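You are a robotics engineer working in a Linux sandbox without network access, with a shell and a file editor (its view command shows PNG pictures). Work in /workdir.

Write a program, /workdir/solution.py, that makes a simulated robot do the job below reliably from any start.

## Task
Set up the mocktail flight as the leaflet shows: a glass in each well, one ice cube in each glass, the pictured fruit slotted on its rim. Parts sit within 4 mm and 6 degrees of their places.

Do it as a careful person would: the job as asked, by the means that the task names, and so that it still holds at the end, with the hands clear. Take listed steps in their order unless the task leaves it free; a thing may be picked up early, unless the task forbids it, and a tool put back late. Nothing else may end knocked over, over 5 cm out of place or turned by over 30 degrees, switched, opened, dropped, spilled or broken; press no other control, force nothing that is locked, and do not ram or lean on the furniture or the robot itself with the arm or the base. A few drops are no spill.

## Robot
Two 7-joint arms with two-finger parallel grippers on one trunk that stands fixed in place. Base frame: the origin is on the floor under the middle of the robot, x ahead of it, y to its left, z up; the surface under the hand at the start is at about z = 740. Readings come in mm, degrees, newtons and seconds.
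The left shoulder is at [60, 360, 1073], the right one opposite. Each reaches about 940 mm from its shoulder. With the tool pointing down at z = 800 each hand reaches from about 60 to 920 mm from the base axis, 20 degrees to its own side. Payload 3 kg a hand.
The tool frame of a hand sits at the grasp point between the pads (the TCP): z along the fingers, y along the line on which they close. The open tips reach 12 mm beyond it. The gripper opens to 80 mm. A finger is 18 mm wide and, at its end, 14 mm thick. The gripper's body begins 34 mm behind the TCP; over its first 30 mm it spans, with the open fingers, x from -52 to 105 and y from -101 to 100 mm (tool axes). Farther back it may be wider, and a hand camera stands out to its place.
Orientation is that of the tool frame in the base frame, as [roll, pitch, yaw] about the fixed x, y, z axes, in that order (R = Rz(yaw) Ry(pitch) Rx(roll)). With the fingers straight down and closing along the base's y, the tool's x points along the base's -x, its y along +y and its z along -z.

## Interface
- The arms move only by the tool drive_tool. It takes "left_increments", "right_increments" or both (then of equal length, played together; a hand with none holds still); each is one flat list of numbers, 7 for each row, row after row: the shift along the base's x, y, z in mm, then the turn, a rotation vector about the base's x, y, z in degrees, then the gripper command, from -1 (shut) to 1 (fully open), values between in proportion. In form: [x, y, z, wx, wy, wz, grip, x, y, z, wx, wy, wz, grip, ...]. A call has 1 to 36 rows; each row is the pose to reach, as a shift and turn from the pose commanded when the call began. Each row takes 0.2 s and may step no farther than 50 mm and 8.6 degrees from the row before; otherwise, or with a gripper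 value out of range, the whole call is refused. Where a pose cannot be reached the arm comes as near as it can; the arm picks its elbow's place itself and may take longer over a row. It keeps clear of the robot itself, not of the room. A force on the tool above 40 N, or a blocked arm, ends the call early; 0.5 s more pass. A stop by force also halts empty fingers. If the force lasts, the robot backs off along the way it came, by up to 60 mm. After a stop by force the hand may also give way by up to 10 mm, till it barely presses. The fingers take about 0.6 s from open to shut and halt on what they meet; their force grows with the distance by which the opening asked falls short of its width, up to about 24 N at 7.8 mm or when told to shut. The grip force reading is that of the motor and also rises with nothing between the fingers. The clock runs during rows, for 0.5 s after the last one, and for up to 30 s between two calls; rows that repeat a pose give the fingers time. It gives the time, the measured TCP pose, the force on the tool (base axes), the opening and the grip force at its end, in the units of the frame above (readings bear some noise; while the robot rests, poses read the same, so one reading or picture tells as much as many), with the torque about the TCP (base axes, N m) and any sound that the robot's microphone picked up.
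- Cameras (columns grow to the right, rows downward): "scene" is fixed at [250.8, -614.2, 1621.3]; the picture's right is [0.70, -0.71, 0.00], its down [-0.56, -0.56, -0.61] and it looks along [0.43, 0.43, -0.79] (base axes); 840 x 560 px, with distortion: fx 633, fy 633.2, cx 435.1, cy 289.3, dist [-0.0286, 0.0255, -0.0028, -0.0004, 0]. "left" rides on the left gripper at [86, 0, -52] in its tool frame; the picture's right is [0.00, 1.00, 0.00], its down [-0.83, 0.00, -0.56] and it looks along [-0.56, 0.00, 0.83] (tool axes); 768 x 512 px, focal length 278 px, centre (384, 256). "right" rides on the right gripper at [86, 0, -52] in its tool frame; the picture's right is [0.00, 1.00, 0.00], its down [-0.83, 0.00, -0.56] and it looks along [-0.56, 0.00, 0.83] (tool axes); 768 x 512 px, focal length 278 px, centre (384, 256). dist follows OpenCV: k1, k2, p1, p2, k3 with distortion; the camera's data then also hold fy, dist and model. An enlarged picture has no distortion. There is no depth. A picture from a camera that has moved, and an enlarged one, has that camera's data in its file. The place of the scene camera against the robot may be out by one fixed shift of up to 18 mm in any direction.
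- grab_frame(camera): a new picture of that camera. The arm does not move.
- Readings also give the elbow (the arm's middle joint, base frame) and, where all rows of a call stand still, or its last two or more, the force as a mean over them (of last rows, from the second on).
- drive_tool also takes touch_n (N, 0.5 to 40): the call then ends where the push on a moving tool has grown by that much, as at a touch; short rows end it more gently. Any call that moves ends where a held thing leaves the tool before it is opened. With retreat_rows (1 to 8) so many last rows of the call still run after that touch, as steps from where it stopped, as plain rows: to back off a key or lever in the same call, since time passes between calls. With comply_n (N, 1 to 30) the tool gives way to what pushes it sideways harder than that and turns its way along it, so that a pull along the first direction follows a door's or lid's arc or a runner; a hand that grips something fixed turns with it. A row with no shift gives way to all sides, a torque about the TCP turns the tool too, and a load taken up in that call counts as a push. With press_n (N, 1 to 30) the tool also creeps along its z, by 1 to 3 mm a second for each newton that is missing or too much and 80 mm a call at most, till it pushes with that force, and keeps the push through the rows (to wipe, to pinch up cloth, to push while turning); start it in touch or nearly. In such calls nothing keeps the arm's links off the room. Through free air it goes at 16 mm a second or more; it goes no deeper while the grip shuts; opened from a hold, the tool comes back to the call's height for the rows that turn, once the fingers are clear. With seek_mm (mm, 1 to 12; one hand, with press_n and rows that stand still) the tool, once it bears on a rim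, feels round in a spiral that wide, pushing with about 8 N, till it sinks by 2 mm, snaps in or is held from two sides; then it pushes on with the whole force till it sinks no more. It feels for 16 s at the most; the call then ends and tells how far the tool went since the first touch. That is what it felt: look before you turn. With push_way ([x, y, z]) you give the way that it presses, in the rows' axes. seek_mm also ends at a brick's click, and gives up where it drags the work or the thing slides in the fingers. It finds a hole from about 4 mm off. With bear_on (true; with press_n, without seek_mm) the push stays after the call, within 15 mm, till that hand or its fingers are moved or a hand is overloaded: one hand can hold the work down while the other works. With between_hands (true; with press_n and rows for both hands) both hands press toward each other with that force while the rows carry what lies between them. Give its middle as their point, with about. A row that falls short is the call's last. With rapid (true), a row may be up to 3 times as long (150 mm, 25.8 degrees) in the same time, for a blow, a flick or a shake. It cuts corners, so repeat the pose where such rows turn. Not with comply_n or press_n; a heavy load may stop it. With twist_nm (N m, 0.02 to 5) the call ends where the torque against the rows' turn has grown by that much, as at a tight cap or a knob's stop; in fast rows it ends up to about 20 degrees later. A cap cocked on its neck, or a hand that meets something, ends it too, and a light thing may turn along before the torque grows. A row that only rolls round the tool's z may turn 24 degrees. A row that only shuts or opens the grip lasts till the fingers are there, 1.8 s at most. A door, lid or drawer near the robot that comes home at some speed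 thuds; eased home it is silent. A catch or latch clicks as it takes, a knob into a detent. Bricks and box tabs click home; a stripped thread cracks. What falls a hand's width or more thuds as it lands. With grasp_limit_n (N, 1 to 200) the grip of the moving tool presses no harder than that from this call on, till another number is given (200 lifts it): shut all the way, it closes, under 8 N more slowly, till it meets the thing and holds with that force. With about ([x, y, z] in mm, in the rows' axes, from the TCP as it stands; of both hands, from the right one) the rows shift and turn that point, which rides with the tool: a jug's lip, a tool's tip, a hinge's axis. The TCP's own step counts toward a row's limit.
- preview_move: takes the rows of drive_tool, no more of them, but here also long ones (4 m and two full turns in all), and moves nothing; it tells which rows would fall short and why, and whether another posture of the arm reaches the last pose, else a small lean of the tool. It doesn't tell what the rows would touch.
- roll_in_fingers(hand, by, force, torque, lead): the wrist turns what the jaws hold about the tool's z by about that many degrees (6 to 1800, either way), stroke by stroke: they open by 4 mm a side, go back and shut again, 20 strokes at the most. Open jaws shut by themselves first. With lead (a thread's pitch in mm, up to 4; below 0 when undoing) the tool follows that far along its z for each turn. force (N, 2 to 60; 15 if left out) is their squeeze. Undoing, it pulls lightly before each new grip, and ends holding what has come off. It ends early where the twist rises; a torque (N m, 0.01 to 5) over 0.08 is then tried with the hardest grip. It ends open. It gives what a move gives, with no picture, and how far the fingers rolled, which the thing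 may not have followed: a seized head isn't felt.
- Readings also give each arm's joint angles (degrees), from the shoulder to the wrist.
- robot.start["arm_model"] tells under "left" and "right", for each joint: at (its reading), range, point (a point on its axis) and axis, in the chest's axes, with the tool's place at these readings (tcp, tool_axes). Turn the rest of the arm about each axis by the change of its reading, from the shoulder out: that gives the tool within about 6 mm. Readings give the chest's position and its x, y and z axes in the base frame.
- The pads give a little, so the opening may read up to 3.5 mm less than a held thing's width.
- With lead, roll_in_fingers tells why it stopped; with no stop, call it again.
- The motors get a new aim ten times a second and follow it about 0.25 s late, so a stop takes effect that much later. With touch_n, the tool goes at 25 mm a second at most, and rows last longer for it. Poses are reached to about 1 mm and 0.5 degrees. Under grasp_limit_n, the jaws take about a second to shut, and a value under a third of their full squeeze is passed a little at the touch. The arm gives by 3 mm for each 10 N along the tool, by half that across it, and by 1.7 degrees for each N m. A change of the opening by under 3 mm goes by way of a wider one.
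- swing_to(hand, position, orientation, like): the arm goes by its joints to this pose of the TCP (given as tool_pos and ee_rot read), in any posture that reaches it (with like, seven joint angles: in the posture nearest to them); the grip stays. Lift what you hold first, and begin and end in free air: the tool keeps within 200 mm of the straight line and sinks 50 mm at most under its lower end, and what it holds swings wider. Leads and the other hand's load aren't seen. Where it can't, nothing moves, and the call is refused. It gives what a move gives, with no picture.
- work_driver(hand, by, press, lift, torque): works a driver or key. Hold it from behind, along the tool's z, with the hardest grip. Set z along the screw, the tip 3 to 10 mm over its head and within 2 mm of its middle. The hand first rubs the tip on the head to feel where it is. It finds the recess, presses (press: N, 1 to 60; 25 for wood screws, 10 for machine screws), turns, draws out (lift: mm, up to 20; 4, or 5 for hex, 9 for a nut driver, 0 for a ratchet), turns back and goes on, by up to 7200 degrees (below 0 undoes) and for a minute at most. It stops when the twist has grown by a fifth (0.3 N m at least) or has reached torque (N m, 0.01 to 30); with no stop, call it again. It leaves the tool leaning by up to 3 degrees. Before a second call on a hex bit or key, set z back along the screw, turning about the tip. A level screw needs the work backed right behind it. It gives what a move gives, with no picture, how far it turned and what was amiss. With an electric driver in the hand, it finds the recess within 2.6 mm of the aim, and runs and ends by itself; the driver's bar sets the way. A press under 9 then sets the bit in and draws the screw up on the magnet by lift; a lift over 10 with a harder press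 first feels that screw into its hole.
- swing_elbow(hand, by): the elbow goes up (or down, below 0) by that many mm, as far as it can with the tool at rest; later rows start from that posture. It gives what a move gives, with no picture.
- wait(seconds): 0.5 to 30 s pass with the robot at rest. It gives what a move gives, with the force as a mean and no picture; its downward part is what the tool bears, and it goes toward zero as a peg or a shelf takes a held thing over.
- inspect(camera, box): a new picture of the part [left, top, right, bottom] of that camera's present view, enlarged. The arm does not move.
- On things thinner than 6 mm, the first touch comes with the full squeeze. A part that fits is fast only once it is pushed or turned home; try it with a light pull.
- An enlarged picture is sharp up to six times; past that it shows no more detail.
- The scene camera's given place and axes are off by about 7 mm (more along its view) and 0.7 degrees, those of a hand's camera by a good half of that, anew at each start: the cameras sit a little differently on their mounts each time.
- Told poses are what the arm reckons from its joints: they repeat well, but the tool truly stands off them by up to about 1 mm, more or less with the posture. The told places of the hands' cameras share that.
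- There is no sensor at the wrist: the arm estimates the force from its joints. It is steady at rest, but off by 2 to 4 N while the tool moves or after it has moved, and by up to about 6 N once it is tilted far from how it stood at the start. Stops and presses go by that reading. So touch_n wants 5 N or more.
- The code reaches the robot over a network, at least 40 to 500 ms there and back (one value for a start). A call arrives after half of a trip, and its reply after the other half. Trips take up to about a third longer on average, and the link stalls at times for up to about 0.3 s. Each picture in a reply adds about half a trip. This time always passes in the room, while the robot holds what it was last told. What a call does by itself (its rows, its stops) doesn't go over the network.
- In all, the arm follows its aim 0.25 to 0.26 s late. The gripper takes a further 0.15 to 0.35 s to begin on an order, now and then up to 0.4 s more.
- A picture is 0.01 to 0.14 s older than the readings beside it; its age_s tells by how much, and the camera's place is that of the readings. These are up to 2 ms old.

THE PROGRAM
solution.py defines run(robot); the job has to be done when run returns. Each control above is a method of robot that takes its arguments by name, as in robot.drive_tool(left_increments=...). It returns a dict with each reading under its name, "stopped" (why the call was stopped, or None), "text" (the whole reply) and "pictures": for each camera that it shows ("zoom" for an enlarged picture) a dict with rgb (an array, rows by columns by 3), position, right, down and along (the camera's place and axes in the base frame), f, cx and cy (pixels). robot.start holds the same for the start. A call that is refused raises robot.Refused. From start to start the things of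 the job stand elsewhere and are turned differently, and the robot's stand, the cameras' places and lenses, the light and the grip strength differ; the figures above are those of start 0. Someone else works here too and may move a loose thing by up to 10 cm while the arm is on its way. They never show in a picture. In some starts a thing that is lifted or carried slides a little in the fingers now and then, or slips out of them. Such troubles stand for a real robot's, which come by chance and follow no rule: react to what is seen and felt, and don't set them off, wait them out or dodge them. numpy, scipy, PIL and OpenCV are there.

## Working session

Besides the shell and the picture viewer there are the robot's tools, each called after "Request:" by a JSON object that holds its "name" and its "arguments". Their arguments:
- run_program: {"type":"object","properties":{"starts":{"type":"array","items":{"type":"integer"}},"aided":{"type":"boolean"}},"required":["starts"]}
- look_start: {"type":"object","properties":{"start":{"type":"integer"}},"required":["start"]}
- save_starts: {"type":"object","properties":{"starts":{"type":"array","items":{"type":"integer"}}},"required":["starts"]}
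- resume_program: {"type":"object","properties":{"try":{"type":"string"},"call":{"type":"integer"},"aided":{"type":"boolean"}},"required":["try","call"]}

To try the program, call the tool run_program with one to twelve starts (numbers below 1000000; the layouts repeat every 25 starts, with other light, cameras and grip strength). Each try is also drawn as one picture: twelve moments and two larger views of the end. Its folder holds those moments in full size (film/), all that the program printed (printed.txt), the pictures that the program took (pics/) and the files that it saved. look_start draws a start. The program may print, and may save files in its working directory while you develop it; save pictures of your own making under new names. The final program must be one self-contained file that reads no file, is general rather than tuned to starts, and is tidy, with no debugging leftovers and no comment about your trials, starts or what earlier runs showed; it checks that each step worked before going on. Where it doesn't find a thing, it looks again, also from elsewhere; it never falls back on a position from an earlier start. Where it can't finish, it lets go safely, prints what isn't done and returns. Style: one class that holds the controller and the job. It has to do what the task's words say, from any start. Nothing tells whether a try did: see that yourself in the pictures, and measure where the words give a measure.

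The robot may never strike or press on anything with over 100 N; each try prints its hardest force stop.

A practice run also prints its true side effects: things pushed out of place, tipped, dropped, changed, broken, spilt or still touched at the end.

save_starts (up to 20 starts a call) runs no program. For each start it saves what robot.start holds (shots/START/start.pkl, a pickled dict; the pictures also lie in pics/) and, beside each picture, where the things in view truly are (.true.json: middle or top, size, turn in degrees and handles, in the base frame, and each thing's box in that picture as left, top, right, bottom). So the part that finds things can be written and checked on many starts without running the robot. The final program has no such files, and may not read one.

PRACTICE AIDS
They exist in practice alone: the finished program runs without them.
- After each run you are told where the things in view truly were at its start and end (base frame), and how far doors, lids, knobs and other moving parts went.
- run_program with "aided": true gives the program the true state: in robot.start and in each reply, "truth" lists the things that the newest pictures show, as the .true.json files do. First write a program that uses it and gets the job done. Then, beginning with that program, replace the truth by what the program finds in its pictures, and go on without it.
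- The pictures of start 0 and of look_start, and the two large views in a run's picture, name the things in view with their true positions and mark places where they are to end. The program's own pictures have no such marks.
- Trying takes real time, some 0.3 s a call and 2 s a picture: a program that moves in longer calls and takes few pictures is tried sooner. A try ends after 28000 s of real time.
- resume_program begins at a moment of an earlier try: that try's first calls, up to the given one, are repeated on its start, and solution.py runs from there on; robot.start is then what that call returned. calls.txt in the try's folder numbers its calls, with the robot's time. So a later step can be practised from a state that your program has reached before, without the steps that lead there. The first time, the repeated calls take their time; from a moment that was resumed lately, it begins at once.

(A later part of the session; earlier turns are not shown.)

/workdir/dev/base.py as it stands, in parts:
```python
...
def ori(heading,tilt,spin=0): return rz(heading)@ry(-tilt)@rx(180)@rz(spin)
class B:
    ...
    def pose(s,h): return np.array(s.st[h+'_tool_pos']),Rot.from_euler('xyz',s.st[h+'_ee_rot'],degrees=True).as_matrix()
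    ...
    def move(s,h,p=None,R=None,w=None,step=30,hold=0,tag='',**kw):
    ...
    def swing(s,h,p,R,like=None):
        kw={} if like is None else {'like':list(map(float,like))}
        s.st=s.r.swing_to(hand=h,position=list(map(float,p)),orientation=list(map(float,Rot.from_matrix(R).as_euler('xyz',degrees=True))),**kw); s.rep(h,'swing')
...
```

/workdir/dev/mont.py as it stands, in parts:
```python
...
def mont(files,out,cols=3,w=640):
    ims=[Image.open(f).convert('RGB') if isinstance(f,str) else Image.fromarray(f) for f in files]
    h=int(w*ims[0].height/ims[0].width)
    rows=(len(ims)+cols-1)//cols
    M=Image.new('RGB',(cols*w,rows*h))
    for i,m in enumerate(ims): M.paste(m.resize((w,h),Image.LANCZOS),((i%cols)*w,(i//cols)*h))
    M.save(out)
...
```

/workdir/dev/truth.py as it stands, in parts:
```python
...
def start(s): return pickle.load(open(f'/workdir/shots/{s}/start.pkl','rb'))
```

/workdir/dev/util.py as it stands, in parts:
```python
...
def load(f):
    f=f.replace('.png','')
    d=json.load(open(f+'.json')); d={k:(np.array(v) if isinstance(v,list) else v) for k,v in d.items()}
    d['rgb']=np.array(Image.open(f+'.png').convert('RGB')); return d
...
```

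View /workdir/tmp/a.png

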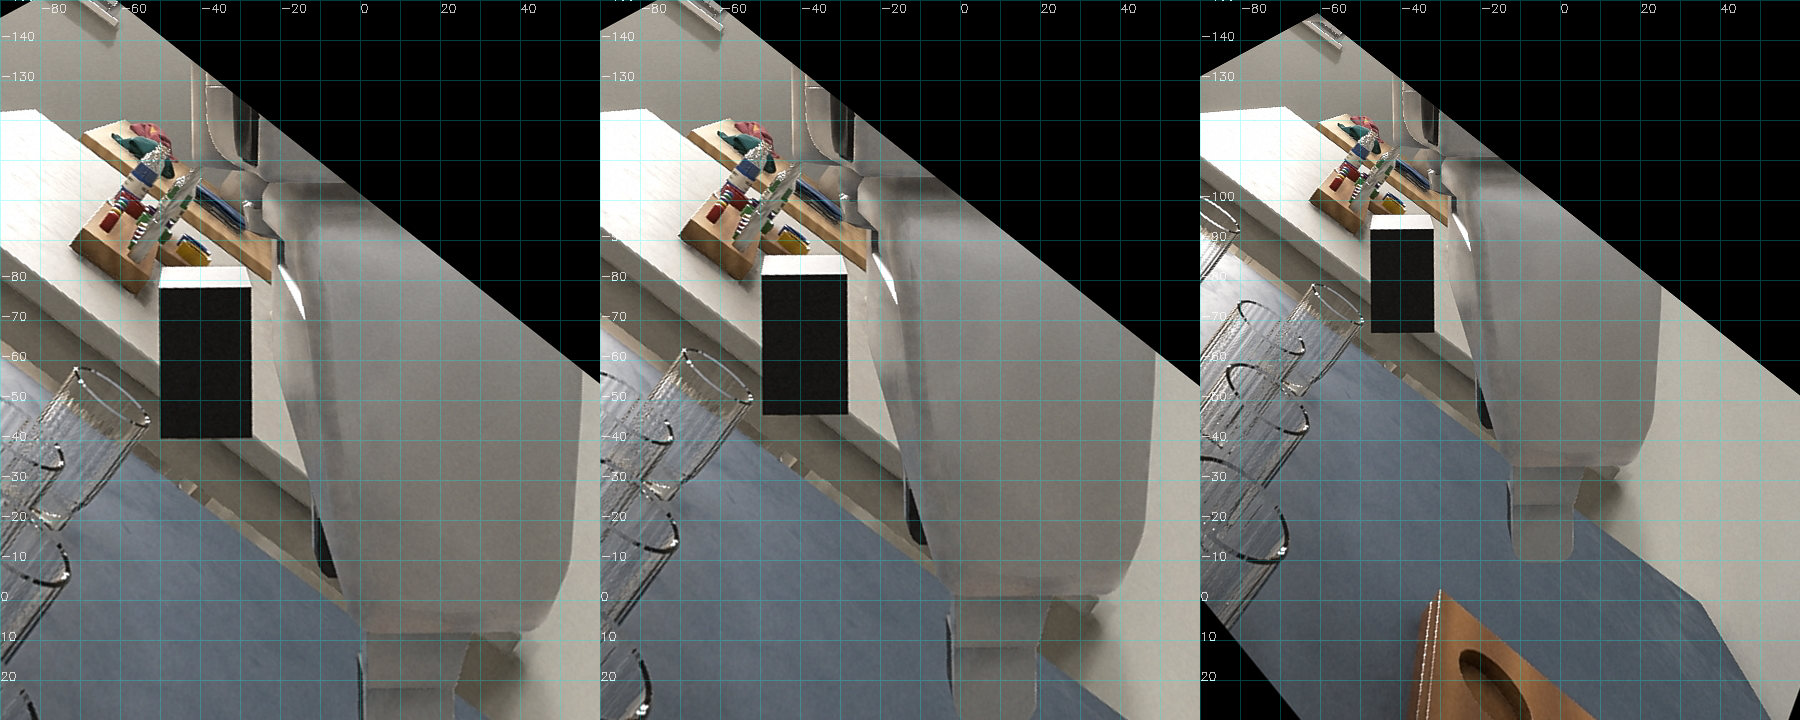

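```bash
cd /workdir; cat > dev/e4.py <<'E'
def run(robot):
    b=B(robot); log=[]
    b.rep=lambda *a:None
    T=robot.start['truth']; bd=[t for t in T if 'board' in t['name']][0]
    def pic(h,tag,box=None):
        p=dict(b.pic(h,box)); p['hand']=h; p['pose']=b.pose(h); p['tag']=tag; p['rgb']=cv2.imencode('.png',p['rgb'])[1]; log.append(p)
    for h,s in (('right',-1),('left',1)):
        b.swing(h,[590,460*s,980],ori(0,34),[-10,10,0,140,0,0,-180])
    for h,s in (('right',-1),('left',1)):
        pic(h,'A')
        for tag,p in (('B',[600,170*s,980]),('D',[760,120*s,980])):
            b.move(h,p,ori(0,34),step=45,hold=1); pic(h,tag)
        pic(h,'F',[192,256,576,512])
        x=bd['centre'][0]
        b.move(h,[x-50,120*s,900],ori(-35*s,34),hold=1); pic(h,'R1')
        b.move(h,[x-75,120*s,900],ori(30*s,25),hold=1); pic(h,'R2')
        b.move(h,[770,420*s,980],ori(0,34),step=45,hold=1); pic(h,'C')
    pickle.dump((log,T),open('log.pkl','wb'))
E
cat dev/base.py dev/e4.py > solution.py
```

```text
(no output)
```

Request:
{"name": "run_program", "arguments": {"starts": [26,2,3,4,5,6,7,8,9,10,12,13], "aided": true}}

```text
start 26: the program ran to its end; ended at 39 s after 26 calls; force stops 0; side effects: none; picture: runs/008_start26/film.png
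truly, at the start (base frame, mm): flight board middle [848.0, 88.0, 750.0], turned -99.0 degrees; tasting glass middle [548.0, 75.0, 777.0], turned 140.0 degrees; small ice cube middle [783.0, -521.0, 750.0], turned -63.0 degrees; lime wheel middle [672.0, -155.0, 785.0], turned -88.0 degrees; tasting glass middle [632.0, 0.0, 777.0], turned -87.0 degrees; small ice cube middle [544.0, -261.0, 750.0], turned -115.0 degrees; watermelon wedge middle [600.0, -158.0, 782.0], turned -88.0 degrees; tasting glass middle [594.0, 441.0, 777.0], turned -81.0 degrees; small ice cube middle [629.0, -587.0, 750.0], turned -98.0 degrees; lemon wheel middle [679.0, -325.0, 785.0], turned -88.0 degrees; tasting glass middle [690.0, 147.0, 777.0], turned 42.0 degrees; small ice cube middle [746.0, -366.0, 750.0], turned 139.0 degrees; kiwi slice middle [604.0, -243.0, 785.0], turned -88.0 degrees; tasting glass middle [685.0, 257.0, 777.0], turned -161.0 degrees; small ice cube middle [749.0, -314.0, 750.0], turned 45.0 degrees; orange wheel middle [607.0, -328.0, 785.0], turned -88.0 degrees
truly, at the end (base frame, mm): flight board middle [848.0, 88.0, 750.0], turned -99.0 degrees; tasting glass middle [548.0, 75.0, 777.0], turned 140.0 degrees; small ice cube middle [783.0, -521.0, 750.0], turned -63.0 degrees; lime wheel middle [672.0, -155.0, 785.0], turned -88.0 degrees; tasting glass middle [632.0, 0.0, 777.0], turned -87.0 degrees; small ice cube middle [544.0, -261.0, 750.0], turned -115.0 degrees; watermelon wedge middle [600.0, -158.0, 782.0], turned -88.0 degrees; tasting glass middle [594.0, 441.0, 777.0], turned -81.0 degrees; small ice cube middle [629.0, -587.0, 750.0], turned -98.0 degrees; lemon wheel middle [679.0, -325.0, 785.0], turned -88.0 degrees; tasting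 glass middle [690.0, 147.0, 777.0], turned 42.0 degrees; small ice cube middle [746.0, -366.0, 750.0], turned 139.0 degrees; kiwi slice middle [604.0, -243.0, 785.0], turned -88.0 degrees; tasting glass middle [685.0, 257.0, 777.0], turned -161.0 degrees; small ice cube middle [749.0, -314.0, 750.0], turned 45.0 degrees; orange wheel middle [607.0, -328.0, 785.0], turned -88.0 degrees

start 2: the program ran to its end; ended at 44 s after 26 calls; force stops 0; side effects: none; picture: runs/008_start2/film.png
truly, at the start (base frame, mm): flight board middle [809.0, 46.0, 750.0], turned -92.0 degrees; tasting glass middle [679.0, 63.0, 777.0], turned -172.0 degrees; small ice cube middle [859.0, -440.0, 750.0], turned 107.0 degrees; lime wheel middle [663.0, -45.0, 785.0], turned -95.0 degrees; tasting glass middle [608.0, 163.0, 777.0], turned 14.0 degrees; small ice cube middle [582.0, -488.0, 750.0], turned 92.0 degrees; watermelon wedge middle [591.0, -39.0, 782.0], turned -95.0 degrees; tasting glass middle [563.0, 359.0, 777.0], turned 108.0 degrees; small ice cube middle [690.0, -530.0, 750.0], turned 58.0 degrees; lemon wheel middle [650.0, -215.0, 785.0], turned -95.0 degrees; tasting glass middle [826.0, 470.0, 777.0], turned -162.0 degrees; small ice cube middle [582.0, -398.0, 754.0], turned 49.0 degrees; kiwi slice middle [585.0, -124.0, 785.0], turned -95.0 degrees; tasting glass middle [590.0, 250.0, 777.0], turned -156.0 degrees; small ice cube middle [528.0, -302.0, 750.0], turned 109.0 degrees; orange wheel middle [578.0, -209.0, 785.0], turned -95.0 degrees
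truly, at the end (base frame, mm): flight board middle [809.0, 46.0, 750.0], turned -92.0 degrees; tasting glass middle [679.0, 63.0, 777.0], turned -172.0 degrees; small ice cube middle [859.0, -440.0, 750.0], turned 107.0 degrees; lime wheel middle [663.0, -45.0, 785.0], turned -95.0 degrees; tasting glass middle [608.0, 163.0, 777.0], turned 14.0 degrees; small ice cube middle [582.0, -488.0, 750.0], turned 92.0 degrees; watermelon wedge middle [591.0, -39.0, 782.0], turned -95.0 degrees; tasting glass middle [563.0, 359.0, 777.0], turned 108.0 degrees; small ice cube middle [690.0, -530.0, 750.0], turned 58.0 degrees; lemon wheel middle [650.0, -215.0, 785.0], turned -95.0 degrees; tasting glass middle [826.0, 470.0, 777.0], turned -162.0 degrees; small ice cube middle [582.0, -398.0, 754.0], turned 49.0 degrees; kiwi slice middle [585.0, -124.0, 785.0], turned -95.0 degrees; tasting glass middle [590.0, 250.0, 777.0], turned -156.0 degrees; small ice cube middle [528.0, -302.0, 750.0], turned 109.0 degrees; orange wheel middle [578.0, -209.0, 785.0], turned -95.0 degrees

start 3: the program ran to its end; ended at 34 s after 26 calls; force stops 0; side effects: none; picture: runs/008_start3/film.png
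truly, at the start (base frame, mm): flight board middle [870.0, 144.0, 750.0], turned -83.0 degrees; tasting glass middle [721.0, 409.0, 777.0], turned -91.0 degrees; small ice cube middle [636.0, 70.0, 750.0], turned -92.0 degrees; lime wheel middle [721.0, -5.0, 785.0], turned -90.0 degrees; tasting glass middle [636.0, 403.0, 777.0], turned -72.0 degrees; small ice cube middle [587.0, -373.0, 750.0], turned 19.0 degrees; watermelon wedge middle [649.0, -5.0, 782.0], turned -90.0 degrees; tasting glass middle [614.0, 138.0, 777.0], turned -8.0 degrees; small ice cube middle [593.0, -160.0, 750.0], turned -11.0 degrees; lemon wheel middle [721.0, -175.0, 785.0], turned -90.0 degrees; tasting glass middle [701.0, 314.0, 777.0], turned -18.0 degrees; small ice cube middle [803.0, -234.0, 750.0], turned 66.0 degrees; kiwi slice middle [649.0, -90.0, 785.0], turned -90.0 degrees; tasting glass middle [709.0, 102.0, 777.0], turned 43.0 degrees; small ice cube middle [912.0, -258.0, 750.0], turned -11.0 degrees; orange wheel middle [649.0, -175.0, 785.0], turned -90.0 degrees
truly, at the end (base frame, mm): flight board middle [870.0, 144.0, 750.0], turned -83.0 degrees; tasting glass middle [721.0, 409.0, 777.0], turned -91.0 degrees; small ice cube middle [636.0, 70.0, 750.0], turned -92.0 degrees; lime wheel middle [721.0, -5.0, 785.0], turned -90.0 degrees; tasting glass middle [636.0, 403.0, 777.0], turned -72.0 degrees; small ice cube middle [587.0, -373.0, 750.0], turned 19.0 degrees; watermelon wedge middle [649.0, -5.0, 782.0], turned -90.0 degrees; tasting glass middle [614.0, 138.0, 777.0], turned -8.0 degrees; small ice cube middle [593.0, -160.0, 750.0], turned -11.0 degrees; lemon wheel middle [721.0, -175.0, 785.0], turned -90.0 degrees; tasting glass middle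 [701.0, 314.0, 777.0], turned -18.0 degrees; small ice cube middle [803.0, -234.0, 750.0], turned 66.0 degrees; kiwi slice middle [649.0, -90.0, 785.0], turned -90.0 degrees; tasting glass middle [709.0, 102.0, 777.0], turned 43.0 degrees; small ice cube middle [912.0, -258.0, 750.0], turned -11.0 degrees; orange wheel middle [649.0, -175.0, 785.0], turned -90.0 degrees

start 4: the program ran to its end; ended at 42 s after 26 calls; force stops 0; side effects: none; picture: runs/008_start4/film.png
truly, at the start (base frame, mm): flight board middle [866.0, -115.0, 750.0], turned 85.0 degrees; tasting glass middle [662.0, 18.0, 777.0], turned 157.0 degrees; small ice cube middle [618.0, -524.0, 750.0], turned -163.0 degrees; lime wheel middle [700.0, -92.0, 785.0], turned -91.0 degrees; tasting glass middle [698.0, 442.0, 777.0], turned -136.0 degrees; small ice cube middle [559.0, -192.0, 750.0], turned 6.0 degrees; watermelon wedge middle [628.0, -90.0, 782.0], turned -91.0 degrees; tasting glass middle [734.0, 270.0, 777.0], turned 91.0 degrees; small ice cube middle [630.0, -450.0, 754.0], turned -105.0 degrees; lemon wheel middle [695.0, -262.0, 785.0], turned -91.0 degrees; tasting glass middle [579.0, 17.0, 777.0], turned 30.0 degrees; small ice cube middle [596.0, -360.0, 754.0], turned 20.0 degrees; kiwi slice middle [626.0, -175.0, 785.0], turned -91.0 degrees; tasting glass middle [623.0, 337.0, 777.0], turned -160.0 degrees; small ice cube middle [854.0, -545.0, 750.0], turned -24.0 degrees; orange wheel middle [623.0, -260.0, 785.0], turned -91.0 degrees
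truly, at the end (base frame, mm): flight board middle [866.0, -115.0, 750.0], turned 85.0 degrees; tasting glass middle [662.0, 18.0, 777.0], turned 157.0 degrees; small ice cube middle [618.0, -524.0, 750.0], turned -163.0 degrees; lime wheel middle [700.0, -92.0, 785.0], turned -91.0 degrees; tasting glass middle [698.0, 442.0, 777.0], turned -136.0 degrees; watermelon wedge middle [628.0, -90.0, 782.0], turned -91.0 degrees; tasting glass middle [734.0, 270.0, 777.0], turned 91.0 degrees; small ice cube middle [630.0, -450.0, 754.0], turned -105.0 degrees; lemon wheel middle [695.0, -262.0, 785.0], turned -91.0 degrees; tasting glass middle [579.0, 17.0, 777.0], turned 30.0 degrees; small ice cube middle [596.0, -360.0, 754.0], turned 20.0 degrees; kiwi slice middle [626.0, -175.0, 785.0], turned -91.0 degrees; tasting glass middle [623.0, 337.0, 777.0], turned -160.0 degrees; small ice cube middle [854.0, -545.0, 750.0], turned -24.0 degrees; orange wheel middle [623.0, -260.0, 785.0], turned -91.0 degrees; tasting glass middle [584.0, 255.0, 777.0], turned 89.0 degrees

start 5: the program ran to its end; ended at 34 s after 26 calls; force stops 0; side effects: none; picture: runs/008_start5/film.png
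truly, at the start (base frame, mm): flight board middle [800.0, -12.0, 750.0], turned -90.0 degrees; tasting glass middle [756.0, 378.0, 777.0], turned -64.0 degrees; small ice cube middle [569.0, -508.0, 750.0], turned -53.0 degrees; lime wheel middle [692.0, -123.0, 785.0], turned -91.0 degrees; tasting glass middle [647.0, 391.0, 777.0], turned -66.0 degrees; small ice cube middle [599.0, -579.0, 750.0], turned -62.0 degrees; watermelon wedge middle [620.0, -122.0, 782.0], turned -91.0 degrees; tasting glass middle [641.0, 476.0, 777.0], turned -174.0 degrees; small ice cube middle [793.0, -429.0, 750.0], turned -137.0 degrees; lemon wheel middle [689.0, -293.0, 785.0], turned -91.0 degrees; tasting glass middle [591.0, 217.0, 777.0], turned -37.0 degrees; small ice cube middle [547.0, -352.0, 750.0], turned 132.0 degrees; kiwi slice middle [618.0, -207.0, 785.0], turned -91.0 degrees; tasting glass middle [663.0, -40.0, 777.0], turned 175.0 degrees; small ice cube middle [934.0, -394.0, 750.0], turned 156.0 degrees; orange wheel middle [617.0, -292.0, 785.0], turned -91.0 degrees
truly, at the end (base frame, mm): flight board middle [800.0, -12.0, 750.0], turned -90.0 degrees; tasting glass middle [756.0, 378.0, 777.0], turned -64.0 degrees; small ice cube middle [569.0, -508.0, 750.0], turned -53.0 degrees; lime wheel middle [692.0, -123.0, 785.0], turned -91.0 degrees; tasting glass middle [647.0, 391.0, 777.0], turned -66.0 degrees; small ice cube middle [599.0, -579.0, 750.0], turned -62.0 degrees; watermelon wedge middle [620.0, -122.0, 782.0], turned -91.0 degrees; tasting glass middle [641.0, 476.0, 777.0], turned -174.0 degrees; small ice cube middle [793.0, -429.0, 750.0], turned -137.0 degrees; lemon wheel middle [689.0, -293.0, 785.0], turned -91.0 degrees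; tasting glass middle [591.0, 217.0, 777.0], turned -37.0 degrees; small ice cube middle [547.0, -352.0, 750.0], turned 132.0 degrees; tasting glass middle [663.0, -40.0, 777.0], turned 175.0 degrees; small ice cube middle [934.0, -394.0, 750.0], turned 156.0 degrees; orange wheel middle [617.0, -292.0, 785.0], turned -91.0 degrees; tasting glass middle [591.0, -25.0, 777.0], turned 92.0 degrees

start 6: the program ran to its end; ended at 35 s after 26 calls; force stops 0; side effects: none; picture: runs/008_start6/film.png
truly, at the start (base frame, mm): flight board middle [838.0, -46.0, 750.0], turned 91.0 degrees; tasting glass middle [671.0, 318.0, 777.0], turned -100.0 degrees; small ice cube middle [551.0, -138.0, 750.0], turned 32.0 degrees; lime wheel middle [682.0, -106.0, 785.0], turned -89.0 degrees; tasting glass middle [788.0, 334.0, 777.0], turned -139.0 degrees; small ice cube middle [641.0, -468.0, 754.0], turned 41.0 degrees; watermelon wedge middle [610.0, -108.0, 782.0], turned -89.0 degrees; tasting glass middle [573.0, 231.0, 777.0], turned 19.0 degrees; small ice cube middle [745.0, -281.0, 750.0], turned -173.0 degrees; lemon wheel middle [687.0, -276.0, 785.0], turned -89.0 degrees; tasting glass middle [659.0, 78.0, 777.0], turned -27.0 degrees; small ice cube middle [574.0, -397.0, 754.0], turned -34.0 degrees; kiwi slice middle [613.0, -193.0, 785.0], turned -89.0 degrees; tasting glass middle [704.0, -11.0, 777.0], turned -51.0 degrees; small ice cube middle [582.0, -521.0, 750.0], turned -133.0 degrees; orange wheel middle [615.0, -278.0, 785.0], turned -89.0 degrees
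truly, at the end (base frame, mm): flight board middle [838.0, -46.0, 750.0], turned 91.0 degrees; tasting glass middle [671.0, 318.0, 777.0], turned -100.0 degrees; small ice cube middle [551.0, -138.0, 750.0], turned 32.0 degrees; lime wheel middle [682.0, -106.0, 785.0], turned -89.0 degrees; tasting glass middle [788.0, 334.0, 777.0], turned -139.0 degrees; small ice cube middle [641.0, -468.0, 754.0], turned 41.0 degrees; watermelon wedge middle [610.0, -108.0, 782.0], turned -89.0 degrees; tasting glass middle [573.0, 231.0, 777.0], turned 19.0 degrees; small ice cube middle [745.0, -281.0, 750.0], turned -173.0 degrees; lemon wheel middle [687.0, -276.0, 785.0], turned -89.0 degrees; tasting glass middle [659.0, 78.0, 777.0], turned -27.0 degrees; small ice cube middle [574.0, -397.0, 754.0], turned -34.0 degrees; kiwi slice middle [613.0, -193.0, 785.0], turned -89.0 degrees; tasting glass middle [704.0, -11.0, 777.0], turned -51.0 degrees; small ice cube middle [582.0, -521.0, 750.0], turned -133.0 degrees; orange wheel middle [615.0, -278.0, 785.0], turned -89.0 degrees

start 7: the program ran to its end; ended at 34 s after 26 calls; force stops 0; side effects: none; picture: runs/008_start7/film.png
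truly, at the start (base frame, mm): flight board middle [863.0, 9.0, 750.0], turned -97.0 degrees; tasting glass middle [677.0, 229.0, 777.0], turned 89.0 degrees; small ice cube middle [816.0, -439.0, 750.0], turned 94.0 degrees; lime wheel middle [677.0, -67.0, 785.0], turned -104.0 degrees; tasting glass middle [586.0, 388.0, 777.0], turned 44.0 degrees; small ice cube middle [558.0, -479.0, 750.0], turned -130.0 degrees; watermelon wedge middle [607.0, -50.0, 782.0], turned -104.0 degrees; tasting glass middle [870.0, 402.0, 777.0], turned 125.0 degrees; small ice cube middle [631.0, -479.0, 750.0], turned -44.0 degrees; lemon wheel middle [636.0, -232.0, 785.0], turned -104.0 degrees; tasting glass middle [732.0, 379.0, 777.0], turned 51.0 degrees; small ice cube middle [681.0, -395.0, 754.0], turned 40.0 degrees; kiwi slice middle [586.0, -132.0, 785.0], turned -104.0 degrees; tasting glass middle [617.0, 102.0, 777.0], turned -9.0 degrees; small ice cube middle [772.0, -367.0, 750.0], turned -50.0 degrees; orange wheel middle [566.0, -215.0, 785.0], turned -104.0 degrees
truly, at the end (base frame, mm): flight board middle [863.0, 9.0, 750.0], turned -97.0 degrees; tasting glass middle [677.0, 229.0, 777.0], turned 89.0 degrees; small ice cube middle [816.0, -439.0, 750.0], turned 94.0 degrees; lime wheel middle [677.0, -67.0, 785.0], turned -104.0 degrees; tasting glass middle [586.0, 388.0, 777.0], turned 44.0 degrees; small ice cube middle [558.0, -479.0, 750.0], turned -130.0 degrees; watermelon wedge middle [607.0, -50.0, 782.0], turned -104.0 degrees; tasting glass middle [870.0, 402.0, 777.0], turned 125.0 degrees; small ice cube middle [631.0, -479.0, 750.0], turned -44.0 degrees; lemon wheel middle [636.0, -232.0, 785.0], turned -104.0 degrees; tasting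 glass middle [732.0, 379.0, 777.0], turned 51.0 degrees; small ice cube middle [681.0, -395.0, 754.0], turned 40.0 degrees; kiwi slice middle [586.0, -132.0, 785.0], turned -104.0 degrees; tasting glass middle [617.0, 102.0, 777.0], turned -9.0 degrees; small ice cube middle [772.0, -367.0, 750.0], turned -50.0 degrees; tasting glass middle [592.0, 228.0, 777.0], turned 74.0 degrees

start 8: the program ran to its end; ended at 34 s after 26 calls; force stops 0; side effects: none; picture: runs/008_start8/film.png
truly, at the start (base frame, mm): flight board middle [841.0, -23.0, 750.0], turned 101.0 degrees; tasting glass middle [663.0, 32.0, 777.0], turned -113.0 degrees; small ice cube middle [540.0, -462.0, 750.0], turned 20.0 degrees; lime wheel middle [660.0, -188.0, 785.0], turned -94.0 degrees; tasting glass middle [560.0, 181.0, 777.0], turned 177.0 degrees; small ice cube middle [796.0, -414.0, 750.0], turned -143.0 degrees; watermelon wedge middle [589.0, -183.0, 782.0], turned -94.0 degrees; tasting glass middle [665.0, 273.0, 777.0], turned 10.0 degrees; small ice cube middle [679.0, -544.0, 754.0], turned 53.0 degrees; lemon wheel middle [649.0, -357.0, 785.0], turned -94.0 degrees; tasting glass middle [601.0, -67.0, 777.0], turned 96.0 degrees; small ice cube middle [778.0, -502.0, 750.0], turned -42.0 degrees; kiwi slice middle [583.0, -268.0, 785.0], turned -94.0 degrees; tasting glass middle [663.0, 136.0, 777.0], turned 155.0 degrees; small ice cube middle [523.0, -308.0, 750.0], turned 92.0 degrees; orange wheel middle [578.0, -353.0, 785.0], turned -94.0 degrees
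truly, at the end (base frame, mm): flight board middle [841.0, -23.0, 750.0], turned 101.0 degrees; tasting glass middle [663.0, 32.0, 777.0], turned -113.0 degrees; small ice cube middle [540.0, -462.0, 750.0], turned 20.0 degrees; lime wheel middle [660.0, -188.0, 785.0], turned -94.0 degrees; tasting glass middle [560.0, 181.0, 777.0], turned 177.0 degrees; small ice cube middle [796.0, -414.0, 750.0], turned -143.0 degrees; watermelon wedge middle [589.0, -183.0, 782.0], turned -94.0 degrees; tasting glass middle [665.0, 273.0, 777.0], turned 10.0 degrees; small ice cube middle [679.0, -544.0, 754.0], turned 53.0 degrees; lemon wheel middle [649.0, -357.0, 785.0], turned -94.0 degrees; tasting glass middle [601.0, -67.0, 777.0], turned 96.0 degrees; small ice cube middle [778.0, -502.0, 750.0], turned -42.0 degrees; kiwi slice middle [583.0, -268.0, 785.0], turned -94.0 degrees; tasting glass middle [663.0, 136.0, 777.0], turned 155.0 degrees; small ice cube middle [523.0, -308.0, 750.0], turned 92.0 degrees; orange wheel middle [578.0, -353.0, 785.0], turned -94.0 degrees

start 9: the program ran to its end; ended at 35 s after 26 calls; force stops 0; side effects: none; picture: runs/008_start9/film.png
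truly, at the start (base frame, mm): flight board middle [847.0, 96.0, 750.0], turned -81.0 degrees; tasting glass middle [593.0, 166.0, 777.0], turned 73.0 degrees; small ice cube middle [866.0, -518.0, 750.0], turned 142.0 degrees; lime wheel middle [681.0, -119.0, 785.0], turned -92.0 degrees; tasting glass middle [699.0, 267.0, 777.0], turned 5.0 degrees; small ice cube middle [644.0, -538.0, 750.0], turned 44.0 degrees; watermelon wedge middle [609.0, -116.0, 782.0], turned -92.0 degrees; tasting glass middle [654.0, 346.0, 777.0], turned 174.0 degrees; small ice cube middle [540.0, -532.0, 750.0], turned 135.0 degrees; lemon wheel middle [674.0, -289.0, 785.0], turned -92.0 degrees; tasting glass middle [578.0, 77.0, 777.0], turned -93.0 degrees; small ice cube middle [844.0, -336.0, 750.0], turned -2.0 degrees; kiwi slice middle [605.0, -201.0, 785.0], turned -92.0 degrees; tasting glass middle [650.0, -7.0, 777.0], turned -167.0 degrees; small ice cube middle [592.0, -537.0, 750.0], turned -54.0 degrees; orange wheel middle [602.0, -286.0, 785.0], turned -92.0 degrees
truly, at the end (base frame, mm): flight board middle [847.0, 96.0, 750.0], turned -81.0 degrees; tasting glass middle [593.0, 166.0, 777.0], turned 73.0 degrees; small ice cube middle [866.0, -518.0, 750.0], turned 142.0 degrees; lime wheel middle [681.0, -119.0, 785.0], turned -92.0 degrees; tasting glass middle [699.0, 267.0, 777.0], turned 5.0 degrees; small ice cube middle [644.0, -538.0, 750.0], turned 44.0 degrees; watermelon wedge middle [609.0, -116.0, 782.0], turned -92.0 degrees; tasting glass middle [654.0, 346.0, 777.0], turned 174.0 degrees; small ice cube middle [540.0, -532.0, 750.0], turned 135.0 degrees; lemon wheel middle [674.0, -289.0, 785.0], turned -92.0 degrees; tasting glass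 middle [578.0, 77.0, 777.0], turned -93.0 degrees; small ice cube middle [844.0, -336.0, 750.0], turned -2.0 degrees; kiwi slice middle [605.0, -201.0, 785.0], turned -92.0 degrees; tasting glass middle [650.0, -7.0, 777.0], turned -167.0 degrees; small ice cube middle [592.0, -537.0, 750.0], turned -54.0 degrees; orange wheel middle [602.0, -286.0, 785.0], turned -92.0 degrees

start 10: the program ran to its end; ended at 39 s after 26 calls; force stops 0; side effects: none; picture: runs/008_start10/film.png
truly, at the start (base frame, mm): flight board middle [894.0, 150.0, 750.0], turned -89.0 degrees; tasting glass middle [665.0, 420.0, 777.0], turned -11.0 degrees; small ice cube middle [667.0, 58.0, 750.0], turned 132.0 degrees; lime wheel middle [721.0, -5.0, 785.0], turned -90.0 degrees; tasting glass middle [763.0, 204.0, 777.0], turned -66.0 degrees; small ice cube middle [594.0, -106.0, 750.0], turned 104.0 degrees; watermelon wedge middle [649.0, -5.0, 782.0], turned -90.0 degrees; tasting glass middle [772.0, 635.0, 777.0], turned -155.0 degrees; small ice cube middle [820.0, -361.0, 750.0], turned 38.0 degrees; lemon wheel middle [721.0, -175.0, 785.0], turned -90.0 degrees; tasting glass middle [749.0, 116.0, 777.0], turned 27.0 degrees; small ice cube middle [652.0, -432.0, 750.0], turned 4.0 degrees; kiwi slice middle [649.0, -90.0, 785.0], turned -90.0 degrees; tasting glass middle [660.0, 122.0, 777.0], turned -85.0 degrees; small ice cube middle [583.0, -322.0, 750.0], turned 169.0 degrees; orange wheel middle [649.0, -175.0, 785.0], turned -90.0 degrees
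truly, at the end (base frame, mm): flight board middle [894.0, 150.0, 750.0], turned -89.0 degrees; tasting glass middle [665.0, 420.0, 777.0], turned -11.0 degrees; small ice cube middle [667.0, 58.0, 750.0], turned 132.0 degrees; lime wheel middle [721.0, -5.0, 785.0], turned -90.0 degrees; tasting glass middle [763.0, 204.0, 777.0], turned -66.0 degrees; small ice cube middle [594.0, -106.0, 750.0], turned 104.0 degrees; watermelon wedge middle [649.0, -5.0, 782.0], turned -90.0 degrees; tasting glass middle [772.0, 635.0, 777.0], turned -155.0 degrees; small ice cube middle [820.0, -361.0, 750.0], turned 38.0 degrees; lemon wheel middle [721.0, -175.0, 785.0], turned -90.0 degrees; tasting glass middle [749.0, 116.0, 777.0], turned 27.0 degrees; small ice cube middle [652.0, -432.0, 750.0], turned 4.0 degrees; kiwi slice middle [649.0, -90.0, 785.0], turned -90.0 degrees; tasting glass middle [660.0, 122.0, 777.0], turned -85.0 degrees; small ice cube middle [583.0, -322.0, 750.0], turned 169.0 degrees; orange wheel middle [649.0, -175.0, 785.0], turned -90.0 degrees

start 12: the program ran to its end; ended at 35 s after 26 calls; force stops 0; side effects: none; picture: runs/008_start12/film.png
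truly, at the start (base frame, mm): flight board middle [846.0, 17.0, 750.0], turned -86.0 degrees; tasting glass middle [689.0, 202.0, 777.0], turned -121.0 degrees; small ice cube middle [546.0, -254.0, 750.0], turned 178.0 degrees; lime wheel middle [684.0, -189.0, 785.0], turned -87.0 degrees; tasting glass middle [561.0, 293.0, 777.0], turned -179.0 degrees; small ice cube middle [895.0, -421.0, 750.0], turned -20.0 degrees; watermelon wedge middle [612.0, -192.0, 782.0], turned -87.0 degrees; tasting glass middle [669.0, 37.0, 777.0], turned -4.0 degrees; small ice cube middle [841.0, -464.0, 750.0], turned 177.0 degrees; lemon wheel middle [692.0, -359.0, 785.0], turned -87.0 degrees; tasting glass middle [643.0, -84.0, 777.0], turned 49.0 degrees; small ice cube middle [635.0, -675.0, 750.0], turned -156.0 degrees; kiwi slice middle [616.0, -277.0, 785.0], turned -87.0 degrees; tasting glass middle [616.0, 114.0, 777.0], turned -92.0 degrees; small ice cube middle [786.0, -590.0, 750.0], turned 119.0 degrees; orange wheel middle [620.0, -362.0, 785.0], turned -87.0 degrees
truly, at the end (base frame, mm): flight board middle [846.0, 17.0, 750.0], turned -86.0 degrees; tasting glass middle [689.0, 202.0, 777.0], turned -121.0 degrees; small ice cube middle [546.0, -254.0, 750.0], turned 178.0 degrees; lime wheel middle [684.0, -189.0, 785.0], turned -87.0 degrees; tasting glass middle [561.0, 293.0, 777.0], turned -179.0 degrees; small ice cube middle [895.0, -421.0, 750.0], turned -20.0 degrees; tasting glass middle [669.0, 37.0, 777.0], turned -4.0 degrees; small ice cube middle [841.0, -464.0, 750.0], turned 177.0 degrees; lemon wheel middle [692.0, -359.0, 785.0], turned -87.0 degrees; tasting glass middle [643.0, -84.0, 777.0], turned 49.0 degrees; small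 ice cube middle [635.0, -675.0, 750.0], turned -156.0 degrees; kiwi slice middle [616.0, -277.0, 785.0], turned -87.0 degrees; tasting glass middle [616.0, 114.0, 777.0], turned -92.0 degrees; small ice cube middle [786.0, -590.0, 750.0], turned 119.0 degrees; orange wheel middle [620.0, -362.0, 785.0], turned -87.0 degrees; tasting glass middle [760.0, 411.0, 777.0], turned 55.0 degrees

start 13: the program ran to its end; ended at 34 s after 26 calls; force stops 0; side effects: none; picture: runs/008_start13/film.png
truly, at the start (base frame, mm): flight board middle [869.0, -9.0, 750.0], turned -89.0 degrees; tasting glass middle [742.0, 25.0, 777.0], turned 30.0 degrees; small ice cube middle [563.0, -2.0, 750.0], turned 172.0 degrees; lime wheel middle [690.0, -96.0, 785.0], turned -84.0 degrees; tasting glass middle [590.0, 156.0, 777.0], turned 50.0 degrees; small ice cube middle [883.0, -380.0, 750.0], turned 10.0 degrees; watermelon wedge middle [619.0, -104.0, 782.0], turned -84.0 degrees; tasting glass middle [735.0, 242.0, 777.0], turned -94.0 degrees; small ice cube middle [824.0, -382.0, 750.0], turned -122.0 degrees; lemon wheel middle [708.0, -265.0, 785.0], turned -84.0 degrees; tasting glass middle [613.0, 341.0, 777.0], turned 66.0 degrees; small ice cube middle [556.0, -201.0, 750.0], turned 87.0 degrees; kiwi slice middle [627.0, -188.0, 785.0], turned -84.0 degrees; tasting glass middle [854.0, 364.0, 777.0], turned 112.0 degrees; small ice cube middle [712.0, -364.0, 754.0], turned -110.0 degrees; orange wheel middle [636.0, -273.0, 785.0], turned -84.0 degrees
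truly, at the end (base frame, mm): flight board middle [869.0, -9.0, 750.0], turned -89.0 degrees; tasting glass middle [742.0, 25.0, 777.0], turned 30.0 degrees; small ice cube middle [563.0, -2.0, 750.0], turned 172.0 degrees; lime wheel middle [690.0, -96.0, 785.0], turned -84.0 degrees; tasting glass middle [590.0, 156.0, 777.0], turned 50.0 degrees; small ice cube middle [883.0, -380.0, 750.0], turned 10.0 degrees; watermelon wedge middle [619.0, -104.0, 782.0], turned -84.0 degrees; tasting glass middle [735.0, 242.0, 777.0], turned -94.0 degrees; small ice cube middle [824.0, -382.0, 750.0], turned -122.0 degrees; lemon wheel middle [708.0, -265.0, 785.0], turned -84.0 degrees; tasting glass middle [613.0, 341.0, 777.0], turned 66.0 degrees; small ice cube middle [556.0, -201.0, 750.0], turned 87.0 degrees; tasting glass middle [854.0, 364.0, 777.0], turned 112.0 degrees; small ice cube middle [712.0, -364.0, 754.0], turned -110.0 degrees; orange wheel middle [636.0, -273.0, 785.0], turned -84.0 degrees; tasting glass middle [702.0, 485.0, 777.0], turned -145.0 degrees
```

```bash
cd /workdir; ls runs; ls runs/$(ls runs | tail -1); df -h . | tail -1
```

```text
002_start1
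003_start0
005_start0
006_start0
007_start0
008_start10
008_start12
008_start13
008_start2
008_start26
008_start3
008_start4
008_start5
008_start6
008_start7
008_start8
008_start9
calls.txt
film
film.png
log.pkl
pics
printed.txt
solution.py
/dev/vda        252G  1.8G   80G   3% /
```

```bash
cd /workdir; cat >> dev/util.py <<'E'
import pickle,glob
def logs(pat='008'):
    for d in sorted(glob.glob(f'/workdir/runs/{pat}_*'),key=lambda s:int(s.split('start')[1])):
        L,T=pickle.load(open(d+'/log.pkl','rb'))
        for p in L: p['rgb']=cv2.imdecode(p['rgb'],1)
        yield int(d.split('start')[1]),L,T
E
python3 - <<'E'
import sys; sys.path.insert(0,'dev')
from util import *; from mont import mont
A=list(logs())
ims=[]
for i,(s,L,T) in enumerate(A):
    ims.append([p for p in L if p['hand']==('left','right')[i%2] and p['tag']=='ABDC'[i//2%4]][0]['rgb'])
mont(ims,'tmp/a.png',4,480)
mont([[p for p in L if p['hand']==('left','right')[i%2] and p['tag']=='F'][0]['rgb'] for i,(s,L,T) in enumerate(A[:4])],'tmp/b.png',2,768)
E
```

```text
(no output)
```

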